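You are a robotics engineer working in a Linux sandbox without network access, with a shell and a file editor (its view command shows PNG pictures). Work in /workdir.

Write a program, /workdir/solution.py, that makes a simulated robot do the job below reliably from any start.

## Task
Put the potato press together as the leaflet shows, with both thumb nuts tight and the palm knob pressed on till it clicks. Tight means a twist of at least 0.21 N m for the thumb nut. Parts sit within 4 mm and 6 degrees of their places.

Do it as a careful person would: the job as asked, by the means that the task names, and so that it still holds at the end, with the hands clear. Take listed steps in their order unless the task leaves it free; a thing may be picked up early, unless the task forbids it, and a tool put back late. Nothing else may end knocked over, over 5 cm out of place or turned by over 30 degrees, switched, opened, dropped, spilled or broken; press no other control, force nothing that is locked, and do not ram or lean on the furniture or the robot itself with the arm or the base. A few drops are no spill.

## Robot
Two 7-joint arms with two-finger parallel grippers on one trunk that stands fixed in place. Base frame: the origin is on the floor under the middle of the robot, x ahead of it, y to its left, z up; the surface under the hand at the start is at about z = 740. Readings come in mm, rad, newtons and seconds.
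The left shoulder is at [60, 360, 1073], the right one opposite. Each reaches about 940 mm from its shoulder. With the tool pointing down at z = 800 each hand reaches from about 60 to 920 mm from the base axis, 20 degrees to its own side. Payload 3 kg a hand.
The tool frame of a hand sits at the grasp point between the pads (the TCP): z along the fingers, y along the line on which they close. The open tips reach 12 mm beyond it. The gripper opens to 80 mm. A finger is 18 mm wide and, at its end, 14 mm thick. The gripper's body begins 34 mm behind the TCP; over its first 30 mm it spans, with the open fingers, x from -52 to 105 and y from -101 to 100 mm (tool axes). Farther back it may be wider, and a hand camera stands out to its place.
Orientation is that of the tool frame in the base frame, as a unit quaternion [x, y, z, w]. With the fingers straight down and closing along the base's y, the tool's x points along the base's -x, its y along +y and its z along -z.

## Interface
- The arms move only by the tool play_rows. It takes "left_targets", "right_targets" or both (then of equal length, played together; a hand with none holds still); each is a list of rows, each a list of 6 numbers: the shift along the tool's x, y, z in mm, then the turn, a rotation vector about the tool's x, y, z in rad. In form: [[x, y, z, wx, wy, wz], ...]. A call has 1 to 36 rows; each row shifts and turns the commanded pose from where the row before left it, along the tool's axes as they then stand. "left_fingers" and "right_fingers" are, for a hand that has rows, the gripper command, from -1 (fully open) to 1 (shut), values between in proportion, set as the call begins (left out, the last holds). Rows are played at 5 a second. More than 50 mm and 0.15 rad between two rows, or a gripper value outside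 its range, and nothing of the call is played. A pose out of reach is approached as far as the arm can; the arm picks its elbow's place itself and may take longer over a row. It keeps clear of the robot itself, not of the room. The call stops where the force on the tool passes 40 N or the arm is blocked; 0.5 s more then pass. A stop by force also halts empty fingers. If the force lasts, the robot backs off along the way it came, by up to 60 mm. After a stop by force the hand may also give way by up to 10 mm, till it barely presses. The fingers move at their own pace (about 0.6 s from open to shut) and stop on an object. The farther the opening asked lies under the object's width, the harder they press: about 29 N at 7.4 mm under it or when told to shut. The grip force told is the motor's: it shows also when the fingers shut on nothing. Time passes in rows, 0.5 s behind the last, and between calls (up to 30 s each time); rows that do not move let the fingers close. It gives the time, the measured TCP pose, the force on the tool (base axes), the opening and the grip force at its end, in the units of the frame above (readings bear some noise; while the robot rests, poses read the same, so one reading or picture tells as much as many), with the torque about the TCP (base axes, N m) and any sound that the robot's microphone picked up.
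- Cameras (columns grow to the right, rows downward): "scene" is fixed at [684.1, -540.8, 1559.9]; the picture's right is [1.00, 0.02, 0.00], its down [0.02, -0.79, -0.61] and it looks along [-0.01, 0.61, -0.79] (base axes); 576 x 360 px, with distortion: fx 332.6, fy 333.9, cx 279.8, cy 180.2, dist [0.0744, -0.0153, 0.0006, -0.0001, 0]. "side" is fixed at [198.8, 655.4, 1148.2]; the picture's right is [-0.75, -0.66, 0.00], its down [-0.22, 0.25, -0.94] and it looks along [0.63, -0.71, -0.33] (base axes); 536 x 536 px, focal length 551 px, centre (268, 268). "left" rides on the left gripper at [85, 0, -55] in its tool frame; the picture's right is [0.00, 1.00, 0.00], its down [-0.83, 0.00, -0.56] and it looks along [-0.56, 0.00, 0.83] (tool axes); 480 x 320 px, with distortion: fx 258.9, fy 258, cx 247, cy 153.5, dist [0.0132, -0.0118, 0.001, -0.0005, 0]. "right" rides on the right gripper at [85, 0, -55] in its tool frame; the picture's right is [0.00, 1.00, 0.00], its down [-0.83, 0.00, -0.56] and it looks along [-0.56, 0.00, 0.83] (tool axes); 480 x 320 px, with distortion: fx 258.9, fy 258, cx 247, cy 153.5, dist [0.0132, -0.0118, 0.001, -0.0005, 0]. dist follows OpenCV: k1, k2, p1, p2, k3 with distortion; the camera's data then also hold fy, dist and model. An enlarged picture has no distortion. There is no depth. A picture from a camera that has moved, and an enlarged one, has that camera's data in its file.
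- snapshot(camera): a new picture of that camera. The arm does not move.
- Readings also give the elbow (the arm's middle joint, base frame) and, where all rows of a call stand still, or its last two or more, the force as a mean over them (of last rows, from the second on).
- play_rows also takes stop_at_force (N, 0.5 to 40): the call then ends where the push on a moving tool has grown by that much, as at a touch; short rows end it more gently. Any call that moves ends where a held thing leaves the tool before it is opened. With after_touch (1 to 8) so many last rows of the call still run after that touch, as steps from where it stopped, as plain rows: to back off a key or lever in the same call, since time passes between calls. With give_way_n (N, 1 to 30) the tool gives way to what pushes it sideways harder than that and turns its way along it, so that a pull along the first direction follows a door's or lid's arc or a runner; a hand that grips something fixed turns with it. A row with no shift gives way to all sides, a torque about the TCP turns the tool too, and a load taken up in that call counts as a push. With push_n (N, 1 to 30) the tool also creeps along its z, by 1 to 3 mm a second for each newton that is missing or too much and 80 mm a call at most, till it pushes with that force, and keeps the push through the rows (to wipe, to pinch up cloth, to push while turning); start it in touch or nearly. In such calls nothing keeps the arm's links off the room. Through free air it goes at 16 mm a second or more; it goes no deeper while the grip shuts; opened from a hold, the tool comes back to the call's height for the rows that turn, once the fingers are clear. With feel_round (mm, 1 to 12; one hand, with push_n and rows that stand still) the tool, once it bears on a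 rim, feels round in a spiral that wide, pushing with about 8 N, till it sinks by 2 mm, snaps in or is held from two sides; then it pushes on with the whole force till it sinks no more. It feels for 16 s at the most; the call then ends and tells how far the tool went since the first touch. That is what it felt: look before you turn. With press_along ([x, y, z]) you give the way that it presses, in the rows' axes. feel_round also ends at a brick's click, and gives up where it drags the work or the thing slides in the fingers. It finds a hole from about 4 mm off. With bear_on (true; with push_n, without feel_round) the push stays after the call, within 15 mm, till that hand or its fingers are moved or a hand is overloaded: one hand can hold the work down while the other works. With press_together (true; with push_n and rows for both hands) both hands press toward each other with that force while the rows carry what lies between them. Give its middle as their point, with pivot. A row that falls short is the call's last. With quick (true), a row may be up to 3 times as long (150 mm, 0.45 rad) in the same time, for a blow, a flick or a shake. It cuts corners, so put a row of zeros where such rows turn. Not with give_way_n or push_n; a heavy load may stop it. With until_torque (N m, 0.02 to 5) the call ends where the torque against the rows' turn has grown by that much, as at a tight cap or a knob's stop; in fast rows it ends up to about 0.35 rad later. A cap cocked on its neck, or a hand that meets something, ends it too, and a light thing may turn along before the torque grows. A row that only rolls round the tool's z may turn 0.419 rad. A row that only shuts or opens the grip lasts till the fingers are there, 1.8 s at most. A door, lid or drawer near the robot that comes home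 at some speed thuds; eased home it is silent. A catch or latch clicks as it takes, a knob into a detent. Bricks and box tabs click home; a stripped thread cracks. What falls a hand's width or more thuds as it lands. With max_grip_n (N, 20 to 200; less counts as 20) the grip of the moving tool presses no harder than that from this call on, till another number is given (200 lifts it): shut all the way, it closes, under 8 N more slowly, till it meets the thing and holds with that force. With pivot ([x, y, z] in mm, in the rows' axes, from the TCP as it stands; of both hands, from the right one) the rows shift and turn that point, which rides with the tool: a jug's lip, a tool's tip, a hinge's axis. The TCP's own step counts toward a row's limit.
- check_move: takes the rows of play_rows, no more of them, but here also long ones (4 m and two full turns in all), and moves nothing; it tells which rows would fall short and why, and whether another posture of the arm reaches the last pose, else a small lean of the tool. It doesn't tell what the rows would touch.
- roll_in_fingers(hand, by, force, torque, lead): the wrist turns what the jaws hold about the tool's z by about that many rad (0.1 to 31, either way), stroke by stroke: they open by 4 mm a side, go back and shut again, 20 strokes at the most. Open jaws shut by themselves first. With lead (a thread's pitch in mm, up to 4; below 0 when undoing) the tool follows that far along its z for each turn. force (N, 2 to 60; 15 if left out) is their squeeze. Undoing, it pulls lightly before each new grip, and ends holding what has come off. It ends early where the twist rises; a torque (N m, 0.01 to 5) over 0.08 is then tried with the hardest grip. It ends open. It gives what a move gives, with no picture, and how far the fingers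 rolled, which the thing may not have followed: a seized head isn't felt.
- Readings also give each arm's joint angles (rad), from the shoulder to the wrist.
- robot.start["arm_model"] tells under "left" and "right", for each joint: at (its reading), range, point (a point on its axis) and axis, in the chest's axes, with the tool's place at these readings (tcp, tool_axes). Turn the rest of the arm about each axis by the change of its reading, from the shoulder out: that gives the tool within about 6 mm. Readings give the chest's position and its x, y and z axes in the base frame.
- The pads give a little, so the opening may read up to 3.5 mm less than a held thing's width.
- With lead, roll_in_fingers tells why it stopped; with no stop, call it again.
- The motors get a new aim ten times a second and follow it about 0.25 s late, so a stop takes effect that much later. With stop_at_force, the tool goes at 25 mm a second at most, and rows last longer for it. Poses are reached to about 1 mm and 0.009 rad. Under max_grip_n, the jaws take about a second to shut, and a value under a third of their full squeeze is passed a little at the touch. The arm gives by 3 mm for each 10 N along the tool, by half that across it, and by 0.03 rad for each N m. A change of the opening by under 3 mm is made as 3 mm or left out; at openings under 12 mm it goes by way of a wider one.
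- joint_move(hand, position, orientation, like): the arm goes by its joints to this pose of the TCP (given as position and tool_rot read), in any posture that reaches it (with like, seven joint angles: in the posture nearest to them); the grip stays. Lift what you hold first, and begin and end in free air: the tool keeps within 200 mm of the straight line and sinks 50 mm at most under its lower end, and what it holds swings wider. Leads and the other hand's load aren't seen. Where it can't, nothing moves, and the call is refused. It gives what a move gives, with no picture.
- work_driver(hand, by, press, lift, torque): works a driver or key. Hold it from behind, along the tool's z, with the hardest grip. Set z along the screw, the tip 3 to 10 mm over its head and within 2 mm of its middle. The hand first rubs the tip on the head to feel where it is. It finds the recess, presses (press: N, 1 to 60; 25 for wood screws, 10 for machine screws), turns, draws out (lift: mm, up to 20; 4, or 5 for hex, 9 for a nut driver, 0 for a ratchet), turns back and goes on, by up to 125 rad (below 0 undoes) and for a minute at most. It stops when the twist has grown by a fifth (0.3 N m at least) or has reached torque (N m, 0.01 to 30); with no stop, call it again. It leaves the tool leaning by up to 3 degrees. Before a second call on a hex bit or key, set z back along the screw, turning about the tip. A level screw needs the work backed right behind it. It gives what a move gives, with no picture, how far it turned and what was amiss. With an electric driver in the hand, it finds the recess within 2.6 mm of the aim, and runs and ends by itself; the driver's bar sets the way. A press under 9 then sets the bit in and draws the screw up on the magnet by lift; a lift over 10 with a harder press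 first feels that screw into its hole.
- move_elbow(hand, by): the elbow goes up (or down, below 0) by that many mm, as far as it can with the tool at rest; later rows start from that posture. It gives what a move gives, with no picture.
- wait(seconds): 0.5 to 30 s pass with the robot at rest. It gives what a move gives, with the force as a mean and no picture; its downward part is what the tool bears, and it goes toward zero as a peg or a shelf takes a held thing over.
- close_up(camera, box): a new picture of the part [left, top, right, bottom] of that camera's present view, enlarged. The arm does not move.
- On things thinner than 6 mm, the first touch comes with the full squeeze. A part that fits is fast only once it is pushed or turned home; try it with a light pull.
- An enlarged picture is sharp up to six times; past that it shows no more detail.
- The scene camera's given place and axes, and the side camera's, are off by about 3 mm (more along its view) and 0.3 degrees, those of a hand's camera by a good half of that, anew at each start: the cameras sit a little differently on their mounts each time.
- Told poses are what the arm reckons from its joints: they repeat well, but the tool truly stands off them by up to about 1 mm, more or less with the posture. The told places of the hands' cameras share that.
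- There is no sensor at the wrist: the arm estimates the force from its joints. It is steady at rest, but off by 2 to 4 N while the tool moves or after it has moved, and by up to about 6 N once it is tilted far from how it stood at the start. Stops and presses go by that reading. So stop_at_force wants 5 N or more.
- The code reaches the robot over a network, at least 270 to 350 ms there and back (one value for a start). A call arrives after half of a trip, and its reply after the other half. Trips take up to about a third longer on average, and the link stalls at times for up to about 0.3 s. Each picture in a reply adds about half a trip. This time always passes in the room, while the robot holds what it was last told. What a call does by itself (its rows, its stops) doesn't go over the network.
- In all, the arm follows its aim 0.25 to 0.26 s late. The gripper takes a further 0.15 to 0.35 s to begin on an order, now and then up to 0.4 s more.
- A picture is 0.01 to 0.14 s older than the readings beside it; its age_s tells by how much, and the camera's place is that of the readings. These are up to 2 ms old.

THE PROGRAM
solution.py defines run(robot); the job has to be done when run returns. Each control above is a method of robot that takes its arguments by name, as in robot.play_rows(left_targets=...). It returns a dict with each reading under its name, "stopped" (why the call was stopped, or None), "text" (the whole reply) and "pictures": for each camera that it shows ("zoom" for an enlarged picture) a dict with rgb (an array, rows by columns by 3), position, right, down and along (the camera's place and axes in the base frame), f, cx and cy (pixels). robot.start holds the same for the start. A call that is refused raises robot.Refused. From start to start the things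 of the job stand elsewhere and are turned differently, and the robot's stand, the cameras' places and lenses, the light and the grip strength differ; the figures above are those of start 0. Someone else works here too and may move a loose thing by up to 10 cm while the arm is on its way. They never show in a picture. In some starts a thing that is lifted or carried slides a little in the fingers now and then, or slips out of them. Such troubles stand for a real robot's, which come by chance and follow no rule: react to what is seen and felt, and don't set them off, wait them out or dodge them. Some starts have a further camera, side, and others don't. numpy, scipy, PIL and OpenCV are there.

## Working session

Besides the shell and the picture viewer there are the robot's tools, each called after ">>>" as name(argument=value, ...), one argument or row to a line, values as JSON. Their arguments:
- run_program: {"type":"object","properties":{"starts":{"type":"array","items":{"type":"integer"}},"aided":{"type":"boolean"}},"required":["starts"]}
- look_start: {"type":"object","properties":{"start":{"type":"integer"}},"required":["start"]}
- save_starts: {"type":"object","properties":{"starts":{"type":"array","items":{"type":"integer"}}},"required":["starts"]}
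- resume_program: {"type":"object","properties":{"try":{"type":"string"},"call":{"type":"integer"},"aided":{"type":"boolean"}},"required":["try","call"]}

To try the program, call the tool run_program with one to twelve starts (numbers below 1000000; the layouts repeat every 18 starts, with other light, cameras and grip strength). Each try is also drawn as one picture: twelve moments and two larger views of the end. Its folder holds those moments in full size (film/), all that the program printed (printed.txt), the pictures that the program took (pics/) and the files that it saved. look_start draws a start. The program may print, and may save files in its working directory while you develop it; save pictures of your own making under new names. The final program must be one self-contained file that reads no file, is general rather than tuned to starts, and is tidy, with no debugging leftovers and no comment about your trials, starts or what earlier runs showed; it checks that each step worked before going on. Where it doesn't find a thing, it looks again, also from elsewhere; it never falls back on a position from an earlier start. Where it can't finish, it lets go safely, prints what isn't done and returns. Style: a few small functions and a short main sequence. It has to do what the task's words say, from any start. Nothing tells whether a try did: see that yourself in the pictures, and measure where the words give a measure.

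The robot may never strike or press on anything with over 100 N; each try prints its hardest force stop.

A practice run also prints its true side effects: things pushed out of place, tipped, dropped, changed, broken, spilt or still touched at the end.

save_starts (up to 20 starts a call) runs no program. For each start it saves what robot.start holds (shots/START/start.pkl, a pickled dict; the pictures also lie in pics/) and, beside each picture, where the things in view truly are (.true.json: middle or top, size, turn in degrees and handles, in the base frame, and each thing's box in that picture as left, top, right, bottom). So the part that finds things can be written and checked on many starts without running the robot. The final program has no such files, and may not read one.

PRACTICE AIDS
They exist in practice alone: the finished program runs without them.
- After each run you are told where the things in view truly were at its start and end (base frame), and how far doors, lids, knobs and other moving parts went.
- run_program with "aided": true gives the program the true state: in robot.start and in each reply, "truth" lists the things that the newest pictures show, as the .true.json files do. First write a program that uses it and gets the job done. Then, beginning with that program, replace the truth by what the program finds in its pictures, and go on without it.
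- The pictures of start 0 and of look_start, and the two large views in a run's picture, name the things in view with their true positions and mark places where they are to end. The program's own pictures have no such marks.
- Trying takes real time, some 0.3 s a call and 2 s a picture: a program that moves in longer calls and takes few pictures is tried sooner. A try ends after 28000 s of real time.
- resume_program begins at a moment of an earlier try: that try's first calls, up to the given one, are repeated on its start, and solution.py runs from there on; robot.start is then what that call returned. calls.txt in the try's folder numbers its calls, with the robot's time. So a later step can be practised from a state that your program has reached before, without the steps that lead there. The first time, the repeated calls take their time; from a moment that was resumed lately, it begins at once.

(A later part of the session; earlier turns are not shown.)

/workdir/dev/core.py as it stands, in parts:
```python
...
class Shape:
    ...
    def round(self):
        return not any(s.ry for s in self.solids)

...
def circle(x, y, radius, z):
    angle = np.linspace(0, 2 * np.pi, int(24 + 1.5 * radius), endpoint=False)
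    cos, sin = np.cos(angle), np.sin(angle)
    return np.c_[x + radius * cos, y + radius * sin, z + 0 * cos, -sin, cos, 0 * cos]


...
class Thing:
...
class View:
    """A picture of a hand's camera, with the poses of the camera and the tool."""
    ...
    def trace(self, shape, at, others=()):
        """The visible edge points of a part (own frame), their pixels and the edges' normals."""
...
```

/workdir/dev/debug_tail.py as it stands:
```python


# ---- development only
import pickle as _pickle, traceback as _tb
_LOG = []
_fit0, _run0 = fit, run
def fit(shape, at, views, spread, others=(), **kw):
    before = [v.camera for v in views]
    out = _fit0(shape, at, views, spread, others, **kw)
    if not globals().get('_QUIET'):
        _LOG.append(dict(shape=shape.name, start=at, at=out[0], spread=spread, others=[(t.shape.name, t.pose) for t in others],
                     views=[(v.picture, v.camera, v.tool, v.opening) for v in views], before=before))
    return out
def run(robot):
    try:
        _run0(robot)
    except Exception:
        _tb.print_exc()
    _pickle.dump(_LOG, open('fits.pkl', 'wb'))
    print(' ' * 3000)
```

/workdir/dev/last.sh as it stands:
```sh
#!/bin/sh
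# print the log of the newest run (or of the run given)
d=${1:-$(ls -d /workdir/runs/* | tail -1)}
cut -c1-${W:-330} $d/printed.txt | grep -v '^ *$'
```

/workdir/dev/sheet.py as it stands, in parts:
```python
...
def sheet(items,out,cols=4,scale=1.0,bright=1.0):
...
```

```bash
cd /workdir; dev/last.sh
```

```text
lens right [-0.83  0.08 -1.31] [ 1.2 -2.4 -3.3] [763.82 -66.9  740.  ] -92.9
lens left [-0.52  0.14  0.32] [ 1.1  1.4 -1.1] [763.2  -66.28 740.  ] -92.95
spacer sleeve -70
   pick left [554.5 169.3 785.4] -35.0 tilt -10.0
   seen [-0.85 -0.41 -0.08] [0.84]
   grip 21.2 26.8 [ 7.4 -0.4 45. ]
   to [766.   4. 891.] -43.0 105.0
   held [ 0.39 -0.47  0.02] [-0.2  0.7  0. ] [0.77] 21.2
   base [762.87 -66.24 740.01] -92.94 0.04 [0.71]
   down [-69.7   0.4 103.2] None [1.8, -1.7, 0.2] {'time': 78.6}
   let go {'time': 80.7}
   check [-69.4   0.9  14.8] 0.2 [0.9]
   truth [('press base', [764.0, -66.0, 825.0], [740.0, 910.0], 0), ('spacer sleeve', [768.0, 3.0, 777.0], [756.0, 798.0], 0), ('spacer sleeve', [590.0, 337.0, 761.0], [740.0, 782.0], 0)]
spacer sleeve 70
   pick left [588.3 337.5 786.5] -18.0 tilt -30.0
   seen [-0.63 -0.39 -0.51] [0.83]
   grip 20.9 27.1 [22.3 -0.2 40.4]
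   to [ 759. -135.  891.] -43.0 105.0
   held [ 0.99 -0.33 -0.06] [-0.1  0.3  0. ] [0.78] 20.9
   base [762.37 -66.03 739.99] -92.69 0.05 [0.57]
   down [ 70.5   0.4 103.1] None [2.5, -0.3, 1.1] {'time': 110.0}
   let go {'time': 112.1}
   check [68.  -2.   7.3] 0.0 [0.]
   truth [('press base', [764.0, -66.0, 825.0], [740.0, 910.0], 0), ('spacer sleeve', [768.0, 3.0, 777.0], [756.0, 798.0], 0), ('spacer sleeve', [760.0, -136.0, 777.0], [756.0, 798.0], 0)]
mash cup 0
   relay [540. 120. 740.]
   pick left [704. 145. 776.] -67.0 tilt -0.0
   seen [-0.6  -0.62 -0.5 ] [0.86]
   grip 59.3 26.9 [-0.6  0.3 36. ]
   held [-0.22 -0.31 -0.89] [-0.   0.1  0. ] [0.57] 59.3
   pick right [540. 120. 776.] 70.0 tilt -0.0
   seen [ 0.74 -0.84 -0.45] [0.81]
   grip 59.6 27.1 [ 0.6 -1.2 36.5]
   to [763. -66. 788.] 58.0 12.0
   held [ 0.36 -0.84 -0.62] [ 0.2  0.3 -0. ] [0.56] 59.6
   base [763.77 -67.05 740.2 ] -92.89 0.1 [0.7]
   down [ 0.3 -0.1 10.9] None [1.2, 1.4, -1.9] {'time': 172.0}
   let go {'time': 174.0}
   check [ 0.2 -0.3  9.8] 0.2 [0.95]
   truth [('press base', [764.0, -66.0, 825.0], [740.0, 910.0], 0), ('mash cup', [764.0, -66.0, 769.0], [750.0, 788.0], 0)]
hopper cradle 0
   pick right [643.   -5.  753.5] -44.0 tilt -0.0
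   seen [-0.69 -0.97 -0.59] [0.8]
   grip 73.4 26.4 [ 0.1  0.3 13.4]
   to [764. -67. 811.] 127.0 57.0
   held [ 0.47 -0.67 -0.38] [-0.1 -0.2  0.6] [0.72] 73.4
   base [763.95 -66.87 740.24] -92.83 0.03 [0.74]
   down [-0.5  1.  57.5] stopped in row 5 (right hand): the force on the tool changed by as much as was asked; the commanded pose now lies on the row's line, as far along as the tool got [0.7, 2.1, -2.0] {'stopped': "stopped in row 5 (right hand): the force on the tool changed by as much as was asked; the commanded pose now lies
   let go {'time': 217.6}
   check [ 0.  -0.1 56.7] 0.4 [0.72]
   truth [('press base', [764.0, -66.0, 825.0], [740.0, 910.0], 0), ('hopper cradle', [764.0, -67.0, 804.0], [798.0, 810.0], 0)]
ricing disc 0
   pick left [635.5 274.3 769.4] -29.0 tilt -10.0
   seen [-0.07 -0.62 -0.27] [0.8]
   grip 57.8 27.0 [1.4 0.3 9.6]
   to [764. -67. 821.] -63.0 71.0
   held [-1.37 -0.3   0.84] [ 0. -0.  0.] [0.41] 57.7
   base [763.13 -66.36 739.95] -92.95 0.05 [0.61]
   down [ 0.1  0.1 74.6] stopped in row 2 (left hand): the force on the tool changed by as much as was asked; the commanded pose now lies on the row's line, as far along as the tool got [0.4, 0.5, 0.8] {'stopped': "stopped in row 2 (left hand): the force on the tool changed by as much as was asked; the commanded pose now lies on
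   let go {'time': 255.9}
   check [-2. -2. 53.] 0.0 [0.]
   truth [('press base', [764.0, -66.0, 825.0], [740.0, 910.0], 0), ('ricing disc', [764.0, -67.0, 802.0], [801.0, 803.0], 0)]
hopper tube 0
   pick left [773.9 275.5 798.6] -25.0 tilt -20.0
   seen [-0.48 -0.55 -0.2 ] [0.65]
   grip 58.9 27.2 [19.1 -0.2 54.9]
   to [763. -65. 861.] -73.0 63.0
   held [ 0.63 -0.31  0.11] [-0.2 -0.2 -0. ] [0.72] 58.9
   base [763.24 -66.36 739.88] -93.01 0.09 [0.6]
   down [ 0.3  0.1 63.8] None [0.1, -0.3, 5.2] {'time': 286.7}
   let go {'time': 289.0}
   check [-0.4  0.1 63.7] 0.1 [0.76]
   truth [('press base', [764.0, -66.0, 825.0], [740.0, 910.0], 0), ('hopper tube', [764.0, -66.0, 833.0], [803.0, 863.0], 0)]
press plunger 0
   pick left [863.9 259.5 838.6] -25.0 tilt -20.0
   seen [ 0.33 -1.34  0.27] [0.48]
   grip 11.4 27.1 [32.7 -0.3 92.9]
   to [762. -65. 901.] -53.0 63.0
   held [-1.04 -0.22  2.16] [ 0.1 -0.6  0. ] [0.71] 11.4
   base [763.21 -66.33 739.96] -92.96 0.08 [0.58]
   down [  0.2   0.6 120.4] stopped in row 1 (left hand): the force on the tool changed by as much as was asked; the commanded pose now lies on the row's line, as far along as the tool got [0.9, -1.8, 0.5] {'stopped': "stopped in row 1 (left hand): the force on the tool changed by as much as was asked; the commanded pose now lie
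   let go {'time': 317.2}
   check [ 1.1  0.9 70.2] 0.3 [0.21]
   truth [('press base', [764.0, -66.0, 825.0], [740.0, 910.0], 0), ('press plunger', [764.0, -66.0, 915.0], [857.0, 973.0], 0)]
bridge bar 0
   pick right [555.  -97.  753.5] 88.0 tilt -0.0
   seen [ 0.05 -0.39  0.06] [0.97]
   grip 27.8 27.3 [-0.2 -0.2 13.3]
   to [763. -66. 899.] 87.0 146.0
   held [ 0.56 -0.91 -0.18] [ 0.  -0.  -0.2] [0.82] 27.8
   base [757.25 -63.6  739.97] -93.52 0.09 [0.9]
   down [  0.    0.3 177.3] stopped in row 1 (right hand): the force on the tool changed by as much as was asked; the commanded pose now lies on the row's line, as far along as the tool got [0.2, 1.4, -3.4] {'stopped': "stopped in row 1 (right hand): the force on the tool changed by as much as was asked; the commanded pose now l
   let go {'time': 355.3}
   check [ -2.   -2.8 145.8] 1.0 [0.09]
   truth [('press base', [764.0, -66.0, 825.0], [740.0, 910.0], 0), ('bridge bar', [615.0, -65.0, 746.0], [740.0, 752.0], 0)]
thumb nut -70
   pick right [ 620. -318.  755.] 25.0 tilt -0.0
   seen [-0.32 -0.76  0.2 ] [0.65]
   grip 29.4 27.0 [-0.8 -0.8 15.6]
   to [761.   6. 921.] 46.0 166.0
   held [ 3.32 -0.95 -1.66] [-0.1  0.1  0. ] [0.71] 29.4
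   base [763.77 -66.8  739.89] -93.11 0.11 [0.68]
   down [-69.8   0.  168.2] None [-1.3, 0.3, 3.7] {'time': 385.5}
   roll [767.4, 4.1, 918.0] [-0.11, 0.36, 0.18] 45.6 {'time': 450.9, 'fingers rolled': 17.802, 'strokes': 7}
   roll [768.5, 4.1, 915.4] [-0.27, 0.15, 0.15] 45.6 {'time': 514.1, 'fingers rolled': 15.708, 'strokes': 6}
   roll [767.3, 3.8, 915.3] [-0.2, 0.15, 0.09] 45.6 {'stopped': 'the twist at the wrist rose to the torque asked for', 'time': 578.0, 'fingers rolled': 10.821, 'strokes': 6}
   let go {'time': 580.0}
   check [-69.4  -0.7 158.3] 2.5 [0.75]
   truth [('press base', [764.0, -66.0, 825.0], [740.0, 910.0], 0), ('thumb nut', [767.0, 4.0, 905.0], [898.0, 913.0], 0), ('thumb nut', [702.0, -214.0, 747.0], [740.0, 755.0], 0)]
thumb nut 70
   pick right [ 702. -214.  755.] 35.0 tilt -0.0
   seen [ 0.05 -0.59  0.05] [0.66]
   grip 28.8 26.9 [ 0.5  0.2 15.3]
   to [ 760. -136.  921.] 37.0 166.0
   held [ 2.68 -0.95 -1.56] [-0.1  0.4  0. ] [0.74] 28.8
   base [763.85 -66.54 739.98] -92.81 0.08 [0.74]
   down [ 69.4   1.1 167.3] None [2.9, 1.9, 0.5] {'time': 606.3}
   roll [760.4, -135.4, 918.9] [0.14, 0.27, 0.11] 44.8 {'time': 670.5, 'fingers rolled': 17.977, 'strokes': 7}
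   roll [760.3, -136.2, 915.6] [-0.23, 0.18, 0.09] 44.8 {'time': 732.4, 'fingers rolled': 15.708, 'strokes': 6}
   roll [760.1, -135.8, 915.5] [-0.09, 0.2, 0.01] 44.8 {'stopped': 'the twist at the wrist rose to the torque asked for', 'time': 776.4, 'fingers rolled': 4.102, 'strokes': 5}
   let go {'time': 778.4}
   check [ 68.6  -2.3 155. ] 0.3 [0.71]
   truth [('press base', [764.0, -66.0, 825.0], [740.0, 910.0], 0), ('thumb nut', [767.0, 4.0, 905.0], [898.0, 913.0], 0), ('thumb nut', [760.0, -136.0, 905.0], [898.0, 913.0], 0)]
buffer ring 0
   pick right [ 633.  -225.   753.5] 19.0 tilt -0.0
   seen [-0.27 -0.65 -0.01] [0.75]
   grip 18.7 27.3 [-0.2 -0.4 13.3]
   to [764. -67. 911.] 47.0 158.0
   held [ 2.86 -0.22 -1.98] [ 0.   0.2 -0. ] [0.35] 18.7
   base [763.47 -66.67 740.01] -92.95 0.07 [0.84]
   down [ -0.2  -0.2 156.6] None [0.5, 0.6, -0.6] {'time': 806.5}
   let go {'time': 808.3, 'heard': 'thud'}
   check [ -0.9   2.4 150.3] 0.2 [-0.08]
   truth [('press base', [764.0, -66.0, 825.0], [740.0, 910.0], 0), ('buffer ring', [761.0, -68.0, 808.0], [803.0, 812.0], 0)]
palm knob 0
   pick right [ 733. -304.  759.] 26.0 tilt -0.0
   seen [-1.31 -2.42 -0.08] [0.46]
   grip 41.0 26.8 [-0.2  0.2 19. ]
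   to [764. -67. 927.] 47.0 168.0
   held [ 2.34 -1.   -2.12] [-0.1  0.  -0. ] [0.54] 41.0
   base [763.5  -66.7  739.95] -92.98 0.06 [0.86]
   down [ 8.000e-01 -1.000e-01  1.657e+02] None [-0.2, 1.1, -1.7] {'time': 834.5}
   push [760.5, -68.2, 847.0] [0.5, 1.1, -1.7] {'time': 838.3}
   let go {'time': 840.4}
   check [ -2.   -1.8 174.6] 0.8 [0.18]
   truth [('press base', [764.0, -66.0, 825.0], [740.0, 910.0], 0), ('palm knob', [762.0, -66.0, 824.0], [812.0, 836.0], 0)]
```

```bash
cd /workdir; cat > dev/show.py <<'E'
import sys,pickle,glob; sys.path.insert(0,'/workdir/dev')
import core; from core import *; from sheet import sheet
SH={s.name:s for s in vars(core).values() if isinstance(s,Shape)}
def load(run):
    F=pickle.load(open(glob.glob(f'/workdir/runs/{run}*')[0]+'/fits.pkl','rb'))
    return F
def views(f): return [View(*v) for v in f['views']]
def others(f): return [Thing(SH[n],p) for n,p in f['others']]
def draw(v,shape,at,oth=(),gain=None,col=(0,255,0)):
    im=cv2.resize(v.picture['rgb'],None,fx=2,fy=2,interpolation=cv2.INTER_CUBIC)
    im=np.clip(im*(gain or min(2,215/np.percentile(im,97))),0,255).astype(np.uint8)
    if shape is not None:
        for u in v.trace(shape,at,oth)[1]: cv2.circle(im,(int(round(u[0]*2+.5)),int(round(u[1]*2+.5))),2,col,-1)
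    return im
if __name__=='__main__':
    F=load(sys.argv[1])
    if len(sys.argv)==2: print(' '.join(f"{i}:{f['shape'].split()[-1]}" for i,f in enumerate(F)))
    else:
        out=[]
        for a in sys.argv[2:]:
            i,_,j=a.partition('.'); f=F[int(i)]; v=views(f)[int(j or -1)]
            out.append((a+' '+f['shape'],draw(v,SH[f['shape']],f['at'],others(f))))
        sheet(out,'/workdir/pics/a.png',4 if len(out)>6 else 3 if len(out)>4 else 2,1 if len(out)>6 else 1.2)
E
python3 dev/show.py 008; python3 dev/show.py 008 3 4 11 13 17 21 22 25 28 29 30 31 33 34.0 37 45
```

```text
0:base 1:base 2:sleeve 3:sleeve 4:base 5:sleeve 6:sleeve 7:sleeve 8:base 9:sleeve 10:cup 11:cup 12:cup 13:cup 14:base 15:cup 16:cradle 17:cradle 18:base 19:cradle 20:disc 21:disc 22:base 23:disc 24:tube 25:tube 26:base 27:tube 28:plunger 29:plunger 30:base 31:plunger 32:bar 33:bar 34:base 35:bar 36:nut 37:nut 38:base 39:nut 40:nut 41:nut 42:base 43:nut 44:ring 45:ring 46:base 47:ring 48:knob 49:knob 50:base 51:knob
```

View /workdir/pics/a.png

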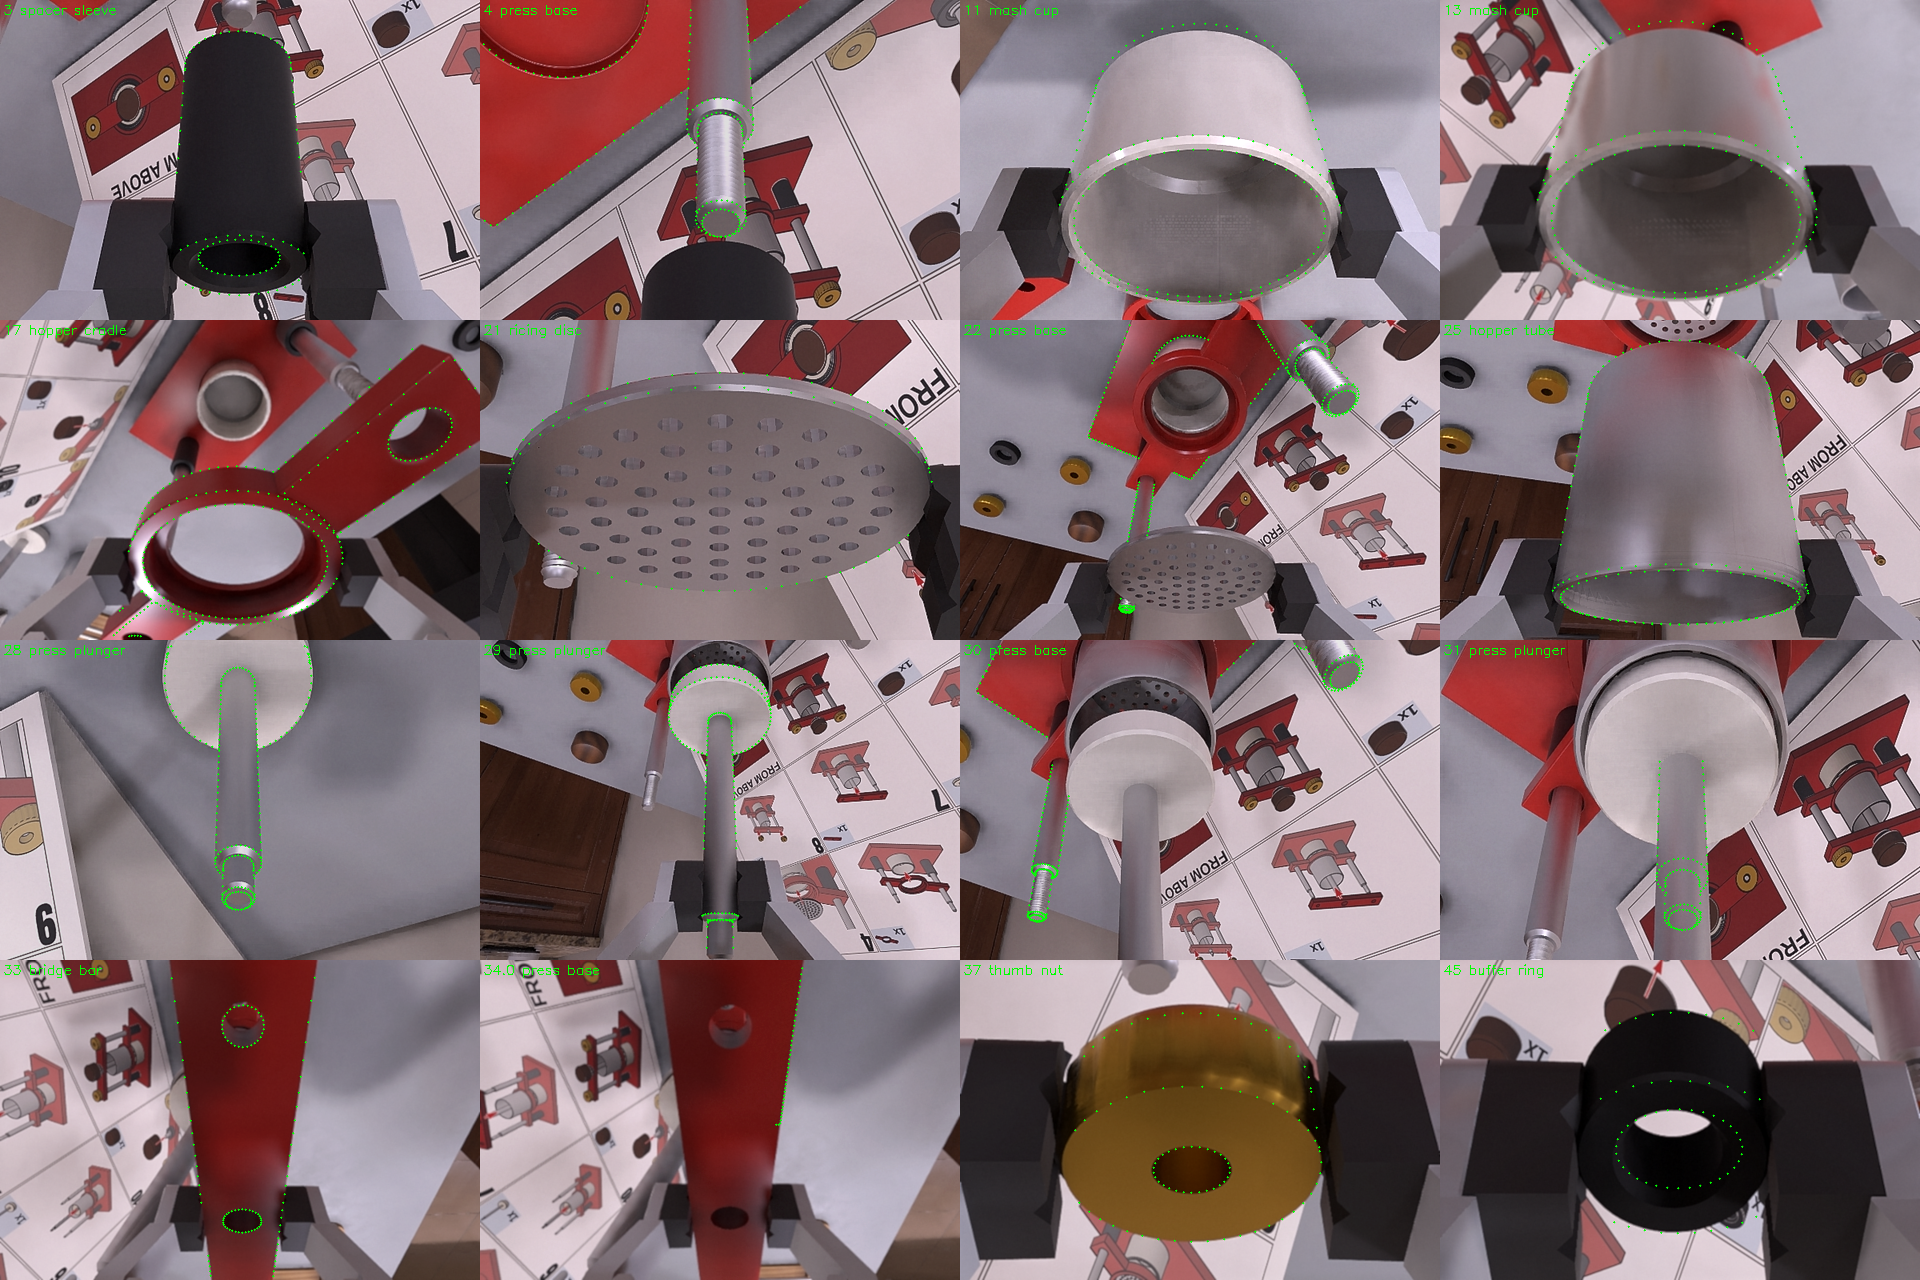

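```bash
cd /workdir; ls; ls dev runs; cat dev/build.sh; cat dev/p1_shapes.py
```

```text
dev
pics
runs
shots
solution.py
start0
dev:
build.sh
cal0.py
cal1.py
core.py
debug_tail.py
exp_base.py
geo.py
last.sh
p1_shapes.py
p2_vision.py
p3_arm.py
p4_job.py
sheet.py
show.py
v0.py

runs:
002_start0
003_start0
004_start0
005_start0
006_start0
007_start2
008_start2
#!/bin/sh
cd /workdir
cat dev/p[0-9]_*.py > dev/core.py
if [ "$1" = final ]; then cp dev/core.py solution.py; else cat dev/core.py dev/debug_tail.py > solution.py; fi
python3 -c "import ast;ast.parse(open('solution.py').read())"
"""Puts the potato press together. Lengths are in mm; a pose is a 4 x 4 matrix."""
from dataclasses import dataclass
from itertools import product

import cv2
import numpy as np
from numpy.linalg import inv, norm
from scipy.spatial import cKDTree
from scipy.spatial.transform import Rotation

TABLE = 740.0


# ---------------------------------------------------------------- geometry

def pose(xyz=(0, 0, 0), turn=(0, 0, 0)):
    matrix = np.eye(4)
    matrix[:3, :3] = Rotation.from_rotvec(turn).as_matrix()
    matrix[:3, 3] = xyz
    return matrix


def up(height):
    return pose((0, 0, height))


def spin(degrees):
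    return pose(turn=(0, 0, np.radians(degrees)))


def lean(degrees):
    return pose(turn=(0, np.radians(degrees), 0))


def apply(matrix, points):
    return np.asarray(points, float) @ matrix[..., :3, :3].swapaxes(-1, -2) + (
        matrix[:3, 3] if matrix.ndim == 2 else matrix[:, None, :3, 3])


def turn_of(matrix):
    return Rotation.from_matrix(matrix[:3, :3]).as_rotvec()


def heading(matrix):
    """Turn about the vertical in degrees, read from the y axis."""
    return np.degrees(np.arctan2(-matrix[0, 1], matrix[1, 1]))


def slope(matrix):
    """Degrees between the z axis and straight up."""
    return np.degrees(np.arccos(np.clip(matrix[2, 2], -1, 1)))


# ---------------------------------------------------------------- the parts

@dataclass(frozen=True)
class Solid:
    """An upright cylinder of radius rx or, given ry, a block with these half widths."""
    z0: float
    z1: float
    rx: float
    ry: float = 0
    x: float = 0
    y: float = 0


@dataclass(frozen=True)
class Shape:
    """A part with its foot at z = 0. Rims are further circles (x, radius, z)."""
    name: str
    colour: str
    solids: tuple
    rims: tuple = ()
    grip: float = 0     # how high above the foot the finger tips reach down to
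    width: float = 0    # between the pads
    grip_turns: tuple = (0,)

    @property
    def round(self):
        return not any(s.ry for s in self.solids)

    @property
    def spins(self):
        """The turns about its axis that leave the part looking the same."""
        return [spin(angle) for angle in range(0, 360, 10 if self.round else 180)]


POSTS = (-70, 70)
BASE = Shape("press base", "red",
             (Solid(0, 15.3, 95, 55), *(Solid(15.3, 144.5, 6, x=x) for x in POSTS),
              *(Solid(146, 169, 4, x=x) for x in POSTS)),
             ((0, 31, 15.3), *((x, 3, 170) for x in POSTS)))
SLEEVE = Shape("spacer sleeve", "black", (Solid(0, 42, 11),), ((0, 6.55, 40.5),), 32, 22)
CUP = Shape("mash cup", "pale", (Solid(0, 37.7, 30),), ((0, 26.6, 38),), 24, 60)
CRADLE = Shape("hopper cradle", "red",
               (Solid(0, 12, 37), Solid(0, 12, 24.5, 12.4, -59.5), Solid(0, 12, 24.5, 12.4, 59.5)),
               ((0, 32, 12), *((x, 7.2, 12) for x in POSTS)), 1.5, 74, (40, -40))
DISC = Shape("ricing disc", "pale", (Solid(0, 2, 29.4),), (), -2.5, 59)
REST = Shape("disc rest", "brown", (Solid(0, 20, 25),))
TUBE = Shape("hopper tube", "grey", (Solid(0, 59.5, 29.9),), ((0, 27.9, 60),), 44, 60)
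PLUNGER = Shape("press plunger", "pale", (Solid(0, 10, 26), Solid(10, 101.5, 6), Solid(103, 114.2, 4)),
                ((0, 3.2, 115),), 84, 12)
BRIDGE = Shape("bridge bar", "red", (Solid(0, 12, 86, 14),),
               ((0, 7, 12), *((x, 4.5, 12) for x in POSTS)), 1.5, 28)
NUT = Shape("thumb nut", "yellow", (Solid(5, 15, 14.5), Solid(0, 5, 8)), ((0, 4.3, 15),), 3, 30)
RING = Shape("buffer ring", "black", (Solid(0, 9, 13),), ((0, 6.75, 7.5),), 1.5, 26)
KNOB = Shape("palm knob", "brown", (Solid(0, 22.7, 21),), ((0, 19.6, 24),), 7, 42)
LEAFLET = Shape("leaflet", "pale", (Solid(-2, 0, 215, 166),))


def circle(x, y, radius, z):
    angle = np.linspace(0, 2 * np.pi, int(24 + 1.5 * radius), endpoint=False)
    cos, sin = np.cos(angle), np.sin(angle)
    return np.c_[x + radius * cos, y + radius * sin, z + 0 * cos, -sin, cos, 0 * cos]


def line(a, b):
    a, b = np.array(a, float), np.array(b, float)
    count = int(np.clip(norm(b - a) / 3, 4, 40))
    share = (np.arange(count)[:, None] + 0.5) / count
    return np.c_[a + share * (b - a), np.tile((b - a) / norm(b - a), (count, 1))]


def edges(solid, eye):
    """Rows of (point, tangent) along the edges that the solid can show to this eye."""
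    s = solid
    if s.ry:
        corners = [(s.x + i * s.rx, s.y + j * s.ry) for i, j in ((1, 1), (-1, 1), (-1, -1), (1, -1))]
        return [line((*corners[i - 1], z), (*corners[i], z)) for i in range(4) for z in (s.z0, s.z1)]
    toward = np.arctan2(eye[1] - s.y, eye[0] - s.x)
    aside = np.arccos(s.rx / max(s.rx, np.hypot(eye[0] - s.x, eye[1] - s.y)))
    flanks = [(s.x + s.rx * np.cos(a), s.y + s.rx * np.sin(a)) for a in (toward - aside, toward + aside)]
    return ([circle(s.x, s.y, s.rx, z) for z in (s.z0, s.z1)]
            + [line((*p, s.z0), (*p, s.z1)) for p in flanks if s.z1 - s.z0 > 4 and aside > 0.3])


def hidden(points, eye, solids, grow=-0.25):
    """Which of the points have one of the solids between them and the eye."""
    ray = eye - points + 1e-9
    result = np.zeros(len(points), bool)
    for s in solids:
        start = points - (s.x, s.y, (s.z0 + s.z1) / 2)
        half = np.array([s.rx, s.ry or s.rx, (s.z1 - s.z0) / 2]) + grow
        a, b = (-half - start) / ray, (half - start) / ray
        enter, leave = np.minimum(a, b).max(1), np.maximum(a, b).min(1)
        if not s.ry:
            length = (ray[:, :2] ** 2).sum(1)
            nearest = -(start[:, :2] * ray[:, :2]).sum(1) / length
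            chord = nearest ** 2 - ((start[:, :2] ** 2).sum(1) - half[0] ** 2) / length
            chord = np.sqrt(np.maximum(chord, 0))
            enter, leave = np.maximum(enter, nearest - chord), np.minimum(leave, nearest + chord)
        result |= np.maximum(enter, 0) < np.minimum(leave, 1)
    return result


def outline(shape, eye):
    """Points and tangents of the edges that an eye sees, all in the part's own frame."""
    rows = np.concatenate([e for s in shape.solids for e in edges(s, eye)])
    rows = [rows[~hidden(rows[:, :3], eye, shape.solids)]]
    for x, radius, z in shape.rims:
        rim = circle(x, 0, radius, z)
        others = [s for s in shape.solids if s.z1 > z + 2 or eye[2] < z]
        rows.append(rim[~hidden(rim[:, :3], eye, others)])
    rows = np.concatenate(rows)
    return rows[:, :3], rows[:, 3:]


def skin(shape):
    """Points spread over the part's surface."""
    points = []
    for s in shape.solids:
        levels = np.linspace(s.z0, s.z1, int((s.z1 - s.z0) / 8) + 2)
        if s.ry:
            across = [np.linspace(c - r, c + r, int(r / 4) + 2) for c, r in ((s.x, s.rx), (s.y, s.ry))]
            points.append(np.array(list(product(*across, levels))))
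        else:
            points += [circle(s.x, s.y, s.rx, z)[::2, :3] for z in levels]
    return np.concatenate(points)


def hand_solids(opening):
    """The gripper, its camera and the wrist, in the tool's frame; the fingers come first."""
    fingers = [Solid(z0, z1, half, thick / 2, y=side * (opening / 2 + gap + thick / 2))
               for side in (-1, 1)
               for z0, z1, half, gap, thick in ((-5, 12, 9, 0, 14), (-19, -5, 10, 6, 15), (-33, -19, 11, 13, 13))]
    return (*fingers, Solid(-60, -33, 23, 104), Solid(-152, -60, 32, 104), Solid(-300, -107, 46, 46),
            Solid(-80, -44, 12, 16, -40), Solid(-84, -46, 19, 18, 91), Solid(-100, -68, 30, 8, 57))


@dataclass(eq=False)
class Thing:
    shape: Shape
    pose: np.ndarray
    seat: np.ndarray = None     # its place on the base, once it is fitted
```

```bash
cd /workdir; cat dev/p2_vision.py; cat dev/p3_arm.py
```

```text
# ---------------------------------------------------------------- seeing

def camera_pose(picture):
    axes = np.c_[picture["right"], picture["down"], picture["along"]]
    return pose(picture["position"], Rotation.from_matrix(axes).as_rotvec())


def edge_field(image):
    """Each pixel's edge as a vector at twice its angle; its length nears 1 at a clear edge."""
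    image = cv2.GaussianBlur(image, (0, 0), 0.9)
    gx, gy = (cv2.Sobel(image, -1, *axis, scale=1 / 8) for axis in ((1, 0), (0, 1)))
    xx, yy, xy = (gx * gx).sum(2), (gy * gy).sum(2), (gx * gy).sum(2)
    faint = (0.035 * (image.mean(2) + 30)) ** 2
    return np.dstack([xx - yy, 2 * xy]) / (xx + yy + faint)[..., None]


def sample(image, pixels, mode=cv2.INTER_LINEAR):
    flat = pixels.reshape(len(pixels), -1, 2).astype(np.float32)
    return cv2.remap(image, flat, None, mode).reshape(*pixels.shape[:-1], -1)


class View:
    """A picture of a hand's camera, with the poses of the camera and the tool."""

    def __init__(self, picture, camera, tool, opening):
        self.picture, self.camera, self.tool, self.opening = picture, camera, tool, opening
        self.rgb = picture["rgb"].astype(np.float32)
        self.smooth = cv2.GaussianBlur(self.rgb, (0, 0), 0.8)
        self.field = edge_field(self.rgb)

    def pixels(self, points, camera=None):
        p = self.picture
        local = apply(inv(self.camera if camera is None else camera), points)
        depth = np.maximum(local[..., 2], 1)
        x, y = local[..., 0] / depth, local[..., 1] / depth
        k1, k2, p1, p2, _ = p.get("dist", [0] * 5)
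        r2 = np.minimum(x * x + y * y, 3)
        gain = 1 + k1 * r2 + k2 * r2 * r2
        x, y = x * gain + 2 * p1 * x * y + p2 * (r2 + 2 * x * x), y * gain + 2 * p2 * x * y + p1 * (r2 + 2 * y * y)
        return np.stack([p["cx"] + p["f"] * x, p["cy"] + p.get("fy", p["f"]) * y], -1) - 0.5

    def shows(self, points, others=()):
        """Which points lie in the picture and behind neither the fingers nor the other things."""
        pixels = self.pixels(points)
        seen = ((pixels > 3) & (pixels < np.array(self.rgb.shape[1::-1]) - 4)).all(1)
        covers = [(self.tool, hand_solids(self.opening)[:6], 0.7)]
        for frame, solids, grow in covers + [(t.pose, t.shape.solids, -0.4) for t in others]:
            back = inv(frame)
            seen &= ~hidden(apply(back, points), apply(back, self.camera[:3, 3]), solids, grow)
        return seen

    def trace(self, shape, at, others=()):
        """The visible edge points of a part (own frame), their pixels and the edges' normals."""
        points, tangents = outline(shape, apply(inv(at), self.camera[:3, 3]))
        seen = self.shows(apply(at, points), others)
        points, tangents = points[seen], tangents[seen]
        pixels = self.pixels(apply(at, points))
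        along = self.pixels(apply(at, points + 0.1 * tangents)) - pixels
        return points, pixels, along[:, ::-1] * (-1, 1) / (norm(along, axis=1, keepdims=True) + 1e-9)

    def nearest_edges(self, pixels, normals, reach):
        """The best edge within reach along each normal, and a weight for its clearness."""
        steps = np.arange(-reach - 1, reach + 1.01, 0.5)
        strip = pixels[:, None] + steps[:, None] * normals[:, None]
        aside = 1.5 * normals[:, None, ::-1] * (1, -1)
        profile = sum(sample(self.smooth, strip + k * aside, cv2.INTER_CUBIC) for k in (-1, 0, 1)) / 3
        rise = norm(profile[:, 2:] - profile[:, :-2], axis=2)
        before, here, after, steps = rise[:, :-2], rise[:, 1:-1], rise[:, 2:], steps[2:-2]
        merit = (here >= before) * (here > after) * np.sqrt(here) * np.exp(-0.7 * (steps / reach) ** 2)
        best = np.arange(len(pixels)), merit.argmax(1)
        bend = np.minimum(before[best] - 2 * here[best] + after[best], -1e-6)
        offset = steps[best[1]] + np.clip(0.25 * (before[best] - after[best]) / bend, -0.5, 0.5)
        return pixels + offset[:, None] * normals, (merit[best] > 0) * here[best] ** 2 / (here[best] ** 2 + 25)


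def support(shape, at, views, others=(), shifts=np.eye(4)[None]):
    """How well the pictures' edges agree with the part at each pose at @ shift, from 0 to 1."""
    total, count = np.zeros(len(shifts)), 0
    for view in views:
        points, _, normals = view.trace(shape, at, others)
        if len(points):
            doubled = np.c_[normals[:, 0] ** 2 - normals[:, 1] ** 2, 2 * normals.prod(1)]
            total += (sample(view.field, view.pixels(apply(at @ shifts, points))) * doubled).sum((1, 2))
            count += len(points)
    return total / max(count, 30)


def search(shape, at, views, others=(), x=(0,), y=(0,), z=(0,), tips=(0,), turns=(0,)):
    """The best of a grid of poses round the given one."""
    best = (-1, at)
    shifts = np.tile(np.eye(4), (len(x) * len(y) * len(z), 1, 1))
    shifts[:, :3, 3] = list(product(x, y, z))
    for tip, turn in product(tips, turns):
        turned = at @ up(shape.grip) @ spin(turn) @ lean(tip) @ up(-shape.grip)
        scores = support(shape, turned, views, others, shifts)
        if scores.max() > best[0]:
            best = scores.max(), turned @ shifts[scores.argmax()]
    return best[1]


def fit(shape, at, views, spread, others=(), lens=False, reaches=(4, 3, 2, 2, 1.5)):
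    """Draws the part's outline onto the pictures' edges.

    spread tells how far each shift (mm) and turn (rad) of the part may be off. With lens, the
    camera's place on its mount is fitted too. Returns the pose and that correction.
    """
    spread = np.array([*spread, *([3, 3, 3, 0.003, 0.003, 0.003] if lens else [])], float)
    pivot = up(shape.grip)

    def poses(values):
        step = np.r_[values * spread, np.zeros(6)]
        return at @ pivot @ pose(step[:3], step[3:6]) @ inv(pivot), pose(step[6:9], step[9:12])

    def misses(values):
        part, mount = poses(values)
        return np.concatenate([((view.pixels(apply(part, points), camera @ mount) - found) * normals).sum(1)
                               for view, camera, points, normals, found, _ in matches])

    values, cameras = np.zeros(len(spread)), [view.camera for view in views]
    for reach in reaches:
        matches = []
        for view, camera in zip(views, cameras):
            points, pixels, normals = view.trace(shape, poses(values)[0], others)
            if len(points):
                matches.append((view, camera, points, normals, *view.nearest_edges(pixels, normals, reach)))
        if not matches:
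            break
        miss, clearness = misses(values), np.concatenate([m[-1] for m in matches])
        slopes = np.array([misses(values + 1e-3 * axis) - miss for axis in np.eye(len(values))]).T * 1e3
        step = np.zeros(len(values))
        for _ in range(6):
            weights = 0.5 * clearness / (1 + ((miss + slopes @ step) / (0.3 * reach)) ** 2)
            step = -np.linalg.solve(slopes.T * weights @ slopes + np.eye(len(values)),
                                    slopes.T * weights @ miss + values)
        values = values + step
        for view, camera in zip(views, cameras):
            view.camera = camera @ poses(values)[1]
    return poses(values)


def span(half, step):
    return np.arange(-half, half + step / 2, step)


# ---------------------------------------------------------------- moving

DOWN = lean(180)    # fingers straight down, the camera on the robot's side


class Setback(Exception):
    """A step did not work out."""


class Arm:
    def __init__(self, robot, side):
        self.robot, self.side, self.sign = robot, side, 1 if side == "left" else -1
        self.shoulder = np.array(robot.start["arm_model"][side]["point"][0]) + robot.start["chest position"]
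        self.reply = robot.start
        self.aim = self.tool
        self.mount = inv(self.tool) @ camera_pose(robot.start["pictures"][side])
        self.lens = np.eye(4)
        self.home = pose((430, 420 * self.sign, 1060)) @ DOWN

    def read(self, name):
        return self.reply[f"{self.side}_{name}"]

    @property
    def tool(self):
        return pose(self.read("position"), Rotation.from_quat(self.read("tool_rot")).as_rotvec())

    @property
    def opening(self):
        return self.read("gripper_width")

    def twist(self, tool):
        """The tool's heading in degrees, unwrapped so that the last joint stays in its range."""
        out = tool[:3, 3] - self.shoulder
        bearing = np.degrees(np.arctan2(out[1], out[0]))
        return bearing + self.sign * ((self.sign * (heading(tool) - bearing) + 225) % 360 - 225)

    def strain(self, tool):
        """A small number for an easy posture, infinity for one out of reach."""
        flange = tool[:3, 3] - 207 * tool[:3, 2] - self.shoulder
        along = flange @ tool[:3, 2]
        stretch = np.hypot(along, norm(flange - along * tool[:3, 2]) - 88)
        roll = self.sign * (self.twist(tool) - np.degrees(np.arctan2(flange[1], flange[0])))
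        if stretch > 712 or not -195 < roll < 105:
            return np.inf
        return abs(roll + 20) / 60 + max(0, stretch - 670) / 12

    def rows_to(self, start, goal, stride):
        """Rows along a straight line that begin and end gently."""
        swing = self.twist(goal) - self.twist(start)
        rest = turn_of(inv(spin(swing) @ start) @ goal)
        shift = goal[:3, 3] - start[:3, 3]
        count = int(np.ceil(1.5 * max(norm(shift) / stride, (abs(np.radians(swing)) + norm(rest)) / 0.145, 0.1)))
        rows, last = [], start
        for share in np.arange(1, count + 1) / count:
            share = share * share * (3 - 2 * share)
            now = spin(swing * share) @ start @ pose(turn=rest * share)
            now[:3, 3] = start[:3, 3] + shift * share
            step, last = inv(last) @ now, now
            rows.append([*step[:3, 3].tolist(), *turn_of(step).tolist()])
        return rows

    def play(self, rows, opening=None, **options):
        if opening is not None:
            options[f"{self.side}_fingers"] = float(np.clip(1 - opening / 40, -1, 1))
        self.reply = self.robot.play_rows(**{f"{self.side}_targets": rows}, **options)
        return self.reply["stopped"]

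    def move(self, *goals, stride=48, rest=1, **options):
        """Goes through the poses; tells whether it got there without a stop."""
        rows = [row for a, b in zip((self.aim, *goals), goals) for row in self.rows_to(a, b, stride)]
        rows += [[0.0] * 6] * rest
        for first in range(0, len(rows), 36):
            if self.play(rows[first:first + 36], **options):
                self.aim = self.tool
                return False
        miss = inv(goals[-1]) @ self.tool
        if norm(miss[:3, 3]) > 4 or norm(turn_of(miss)) > 0.04:
            print('   SHORT', goals[-1][:3, 3].round(1), miss[:3, 3].round(1), turn_of(miss).round(3))
            self.aim = self.tool
            return False
        self.aim = goals[-1] @ pose(0.4 * miss[:3, 3], 0.3 * turn_of(miss))
        return True

    def go(self, *goals, **options):
        if not self.move(*goals, **options):
            raise Setback(f"the {self.side} arm was stopped: {self.reply['stopped']}")

    def hover(self, goal):
        """Goes to a pose and takes out what it misses sideways."""
        for _ in range(4):
            self.go(goal, rest=2)
            if norm(self.tool[:2, 3] - goal[:2, 3]) < 0.35:
                break

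    def travel(self, goal, height, **options):
        """Goes up to the height, across, and down to the goal."""
        height = max(height, goal[2, 3])
        way = [up(max(0, height - self.aim[2, 3])) @ self.aim, up(height - goal[2, 3]) @ goal, goal]
        self.go(*way, **options)

    def fingers(self, opening, **options):
        self.play([[0.0] * 6] * 4, opening, **options)

    def look(self, points=None):
        """A new picture; given points, it is enlarged to show just them."""
        if points is None:
            picture = self.robot.snapshot(camera=self.side)["pictures"][self.side]
        else:
            wide = self.robot.start["pictures"][self.side]
            size = np.array(wide["rgb"].shape[1::-1])
            pixels = np.clip(View(wide, self.tool @ self.mount @ self.lens, None, 0).pixels(points), 0, size)
            half = size / 2 * np.clip(((np.ptp(pixels, axis=0) + 24) / size).max(), 1 / 5, 0.97)
            middle = np.clip((pixels.min(0) + pixels.max(0)) / 2, half, size - half)
            box = np.r_[middle - half, middle + half].round().astype(int).tolist()
            picture = self.robot.close_up(camera=self.side, box=box)["pictures"]["zoom"]
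        camera = camera_pose(picture)
        return View(picture, camera @ self.lens, camera @ inv(self.mount), self.opening)


def clearance(tool, opening, points, fingers=True):
    """The least distance between the hand and the points or the table."""
    local = apply(inv(tool), points)
    local = local[np.abs(local).max(1) < 170]
    least = 30.0
    for index, s in enumerate(hand_solids(opening)):
        middle, half = np.array([s.x, s.y, (s.z0 + s.z1) / 2]), np.array([s.rx, s.ry, (s.z1 - s.z0) / 2])
        if fingers or index >= 6:
            least = norm(np.maximum(np.abs(local - middle) - half, 0), axis=1).min(initial=least)
        if index >= 6:
            least = min(least, apply(tool, middle)[2] - np.abs(tool[2, :3]) @ half - TABLE)
    return least
```

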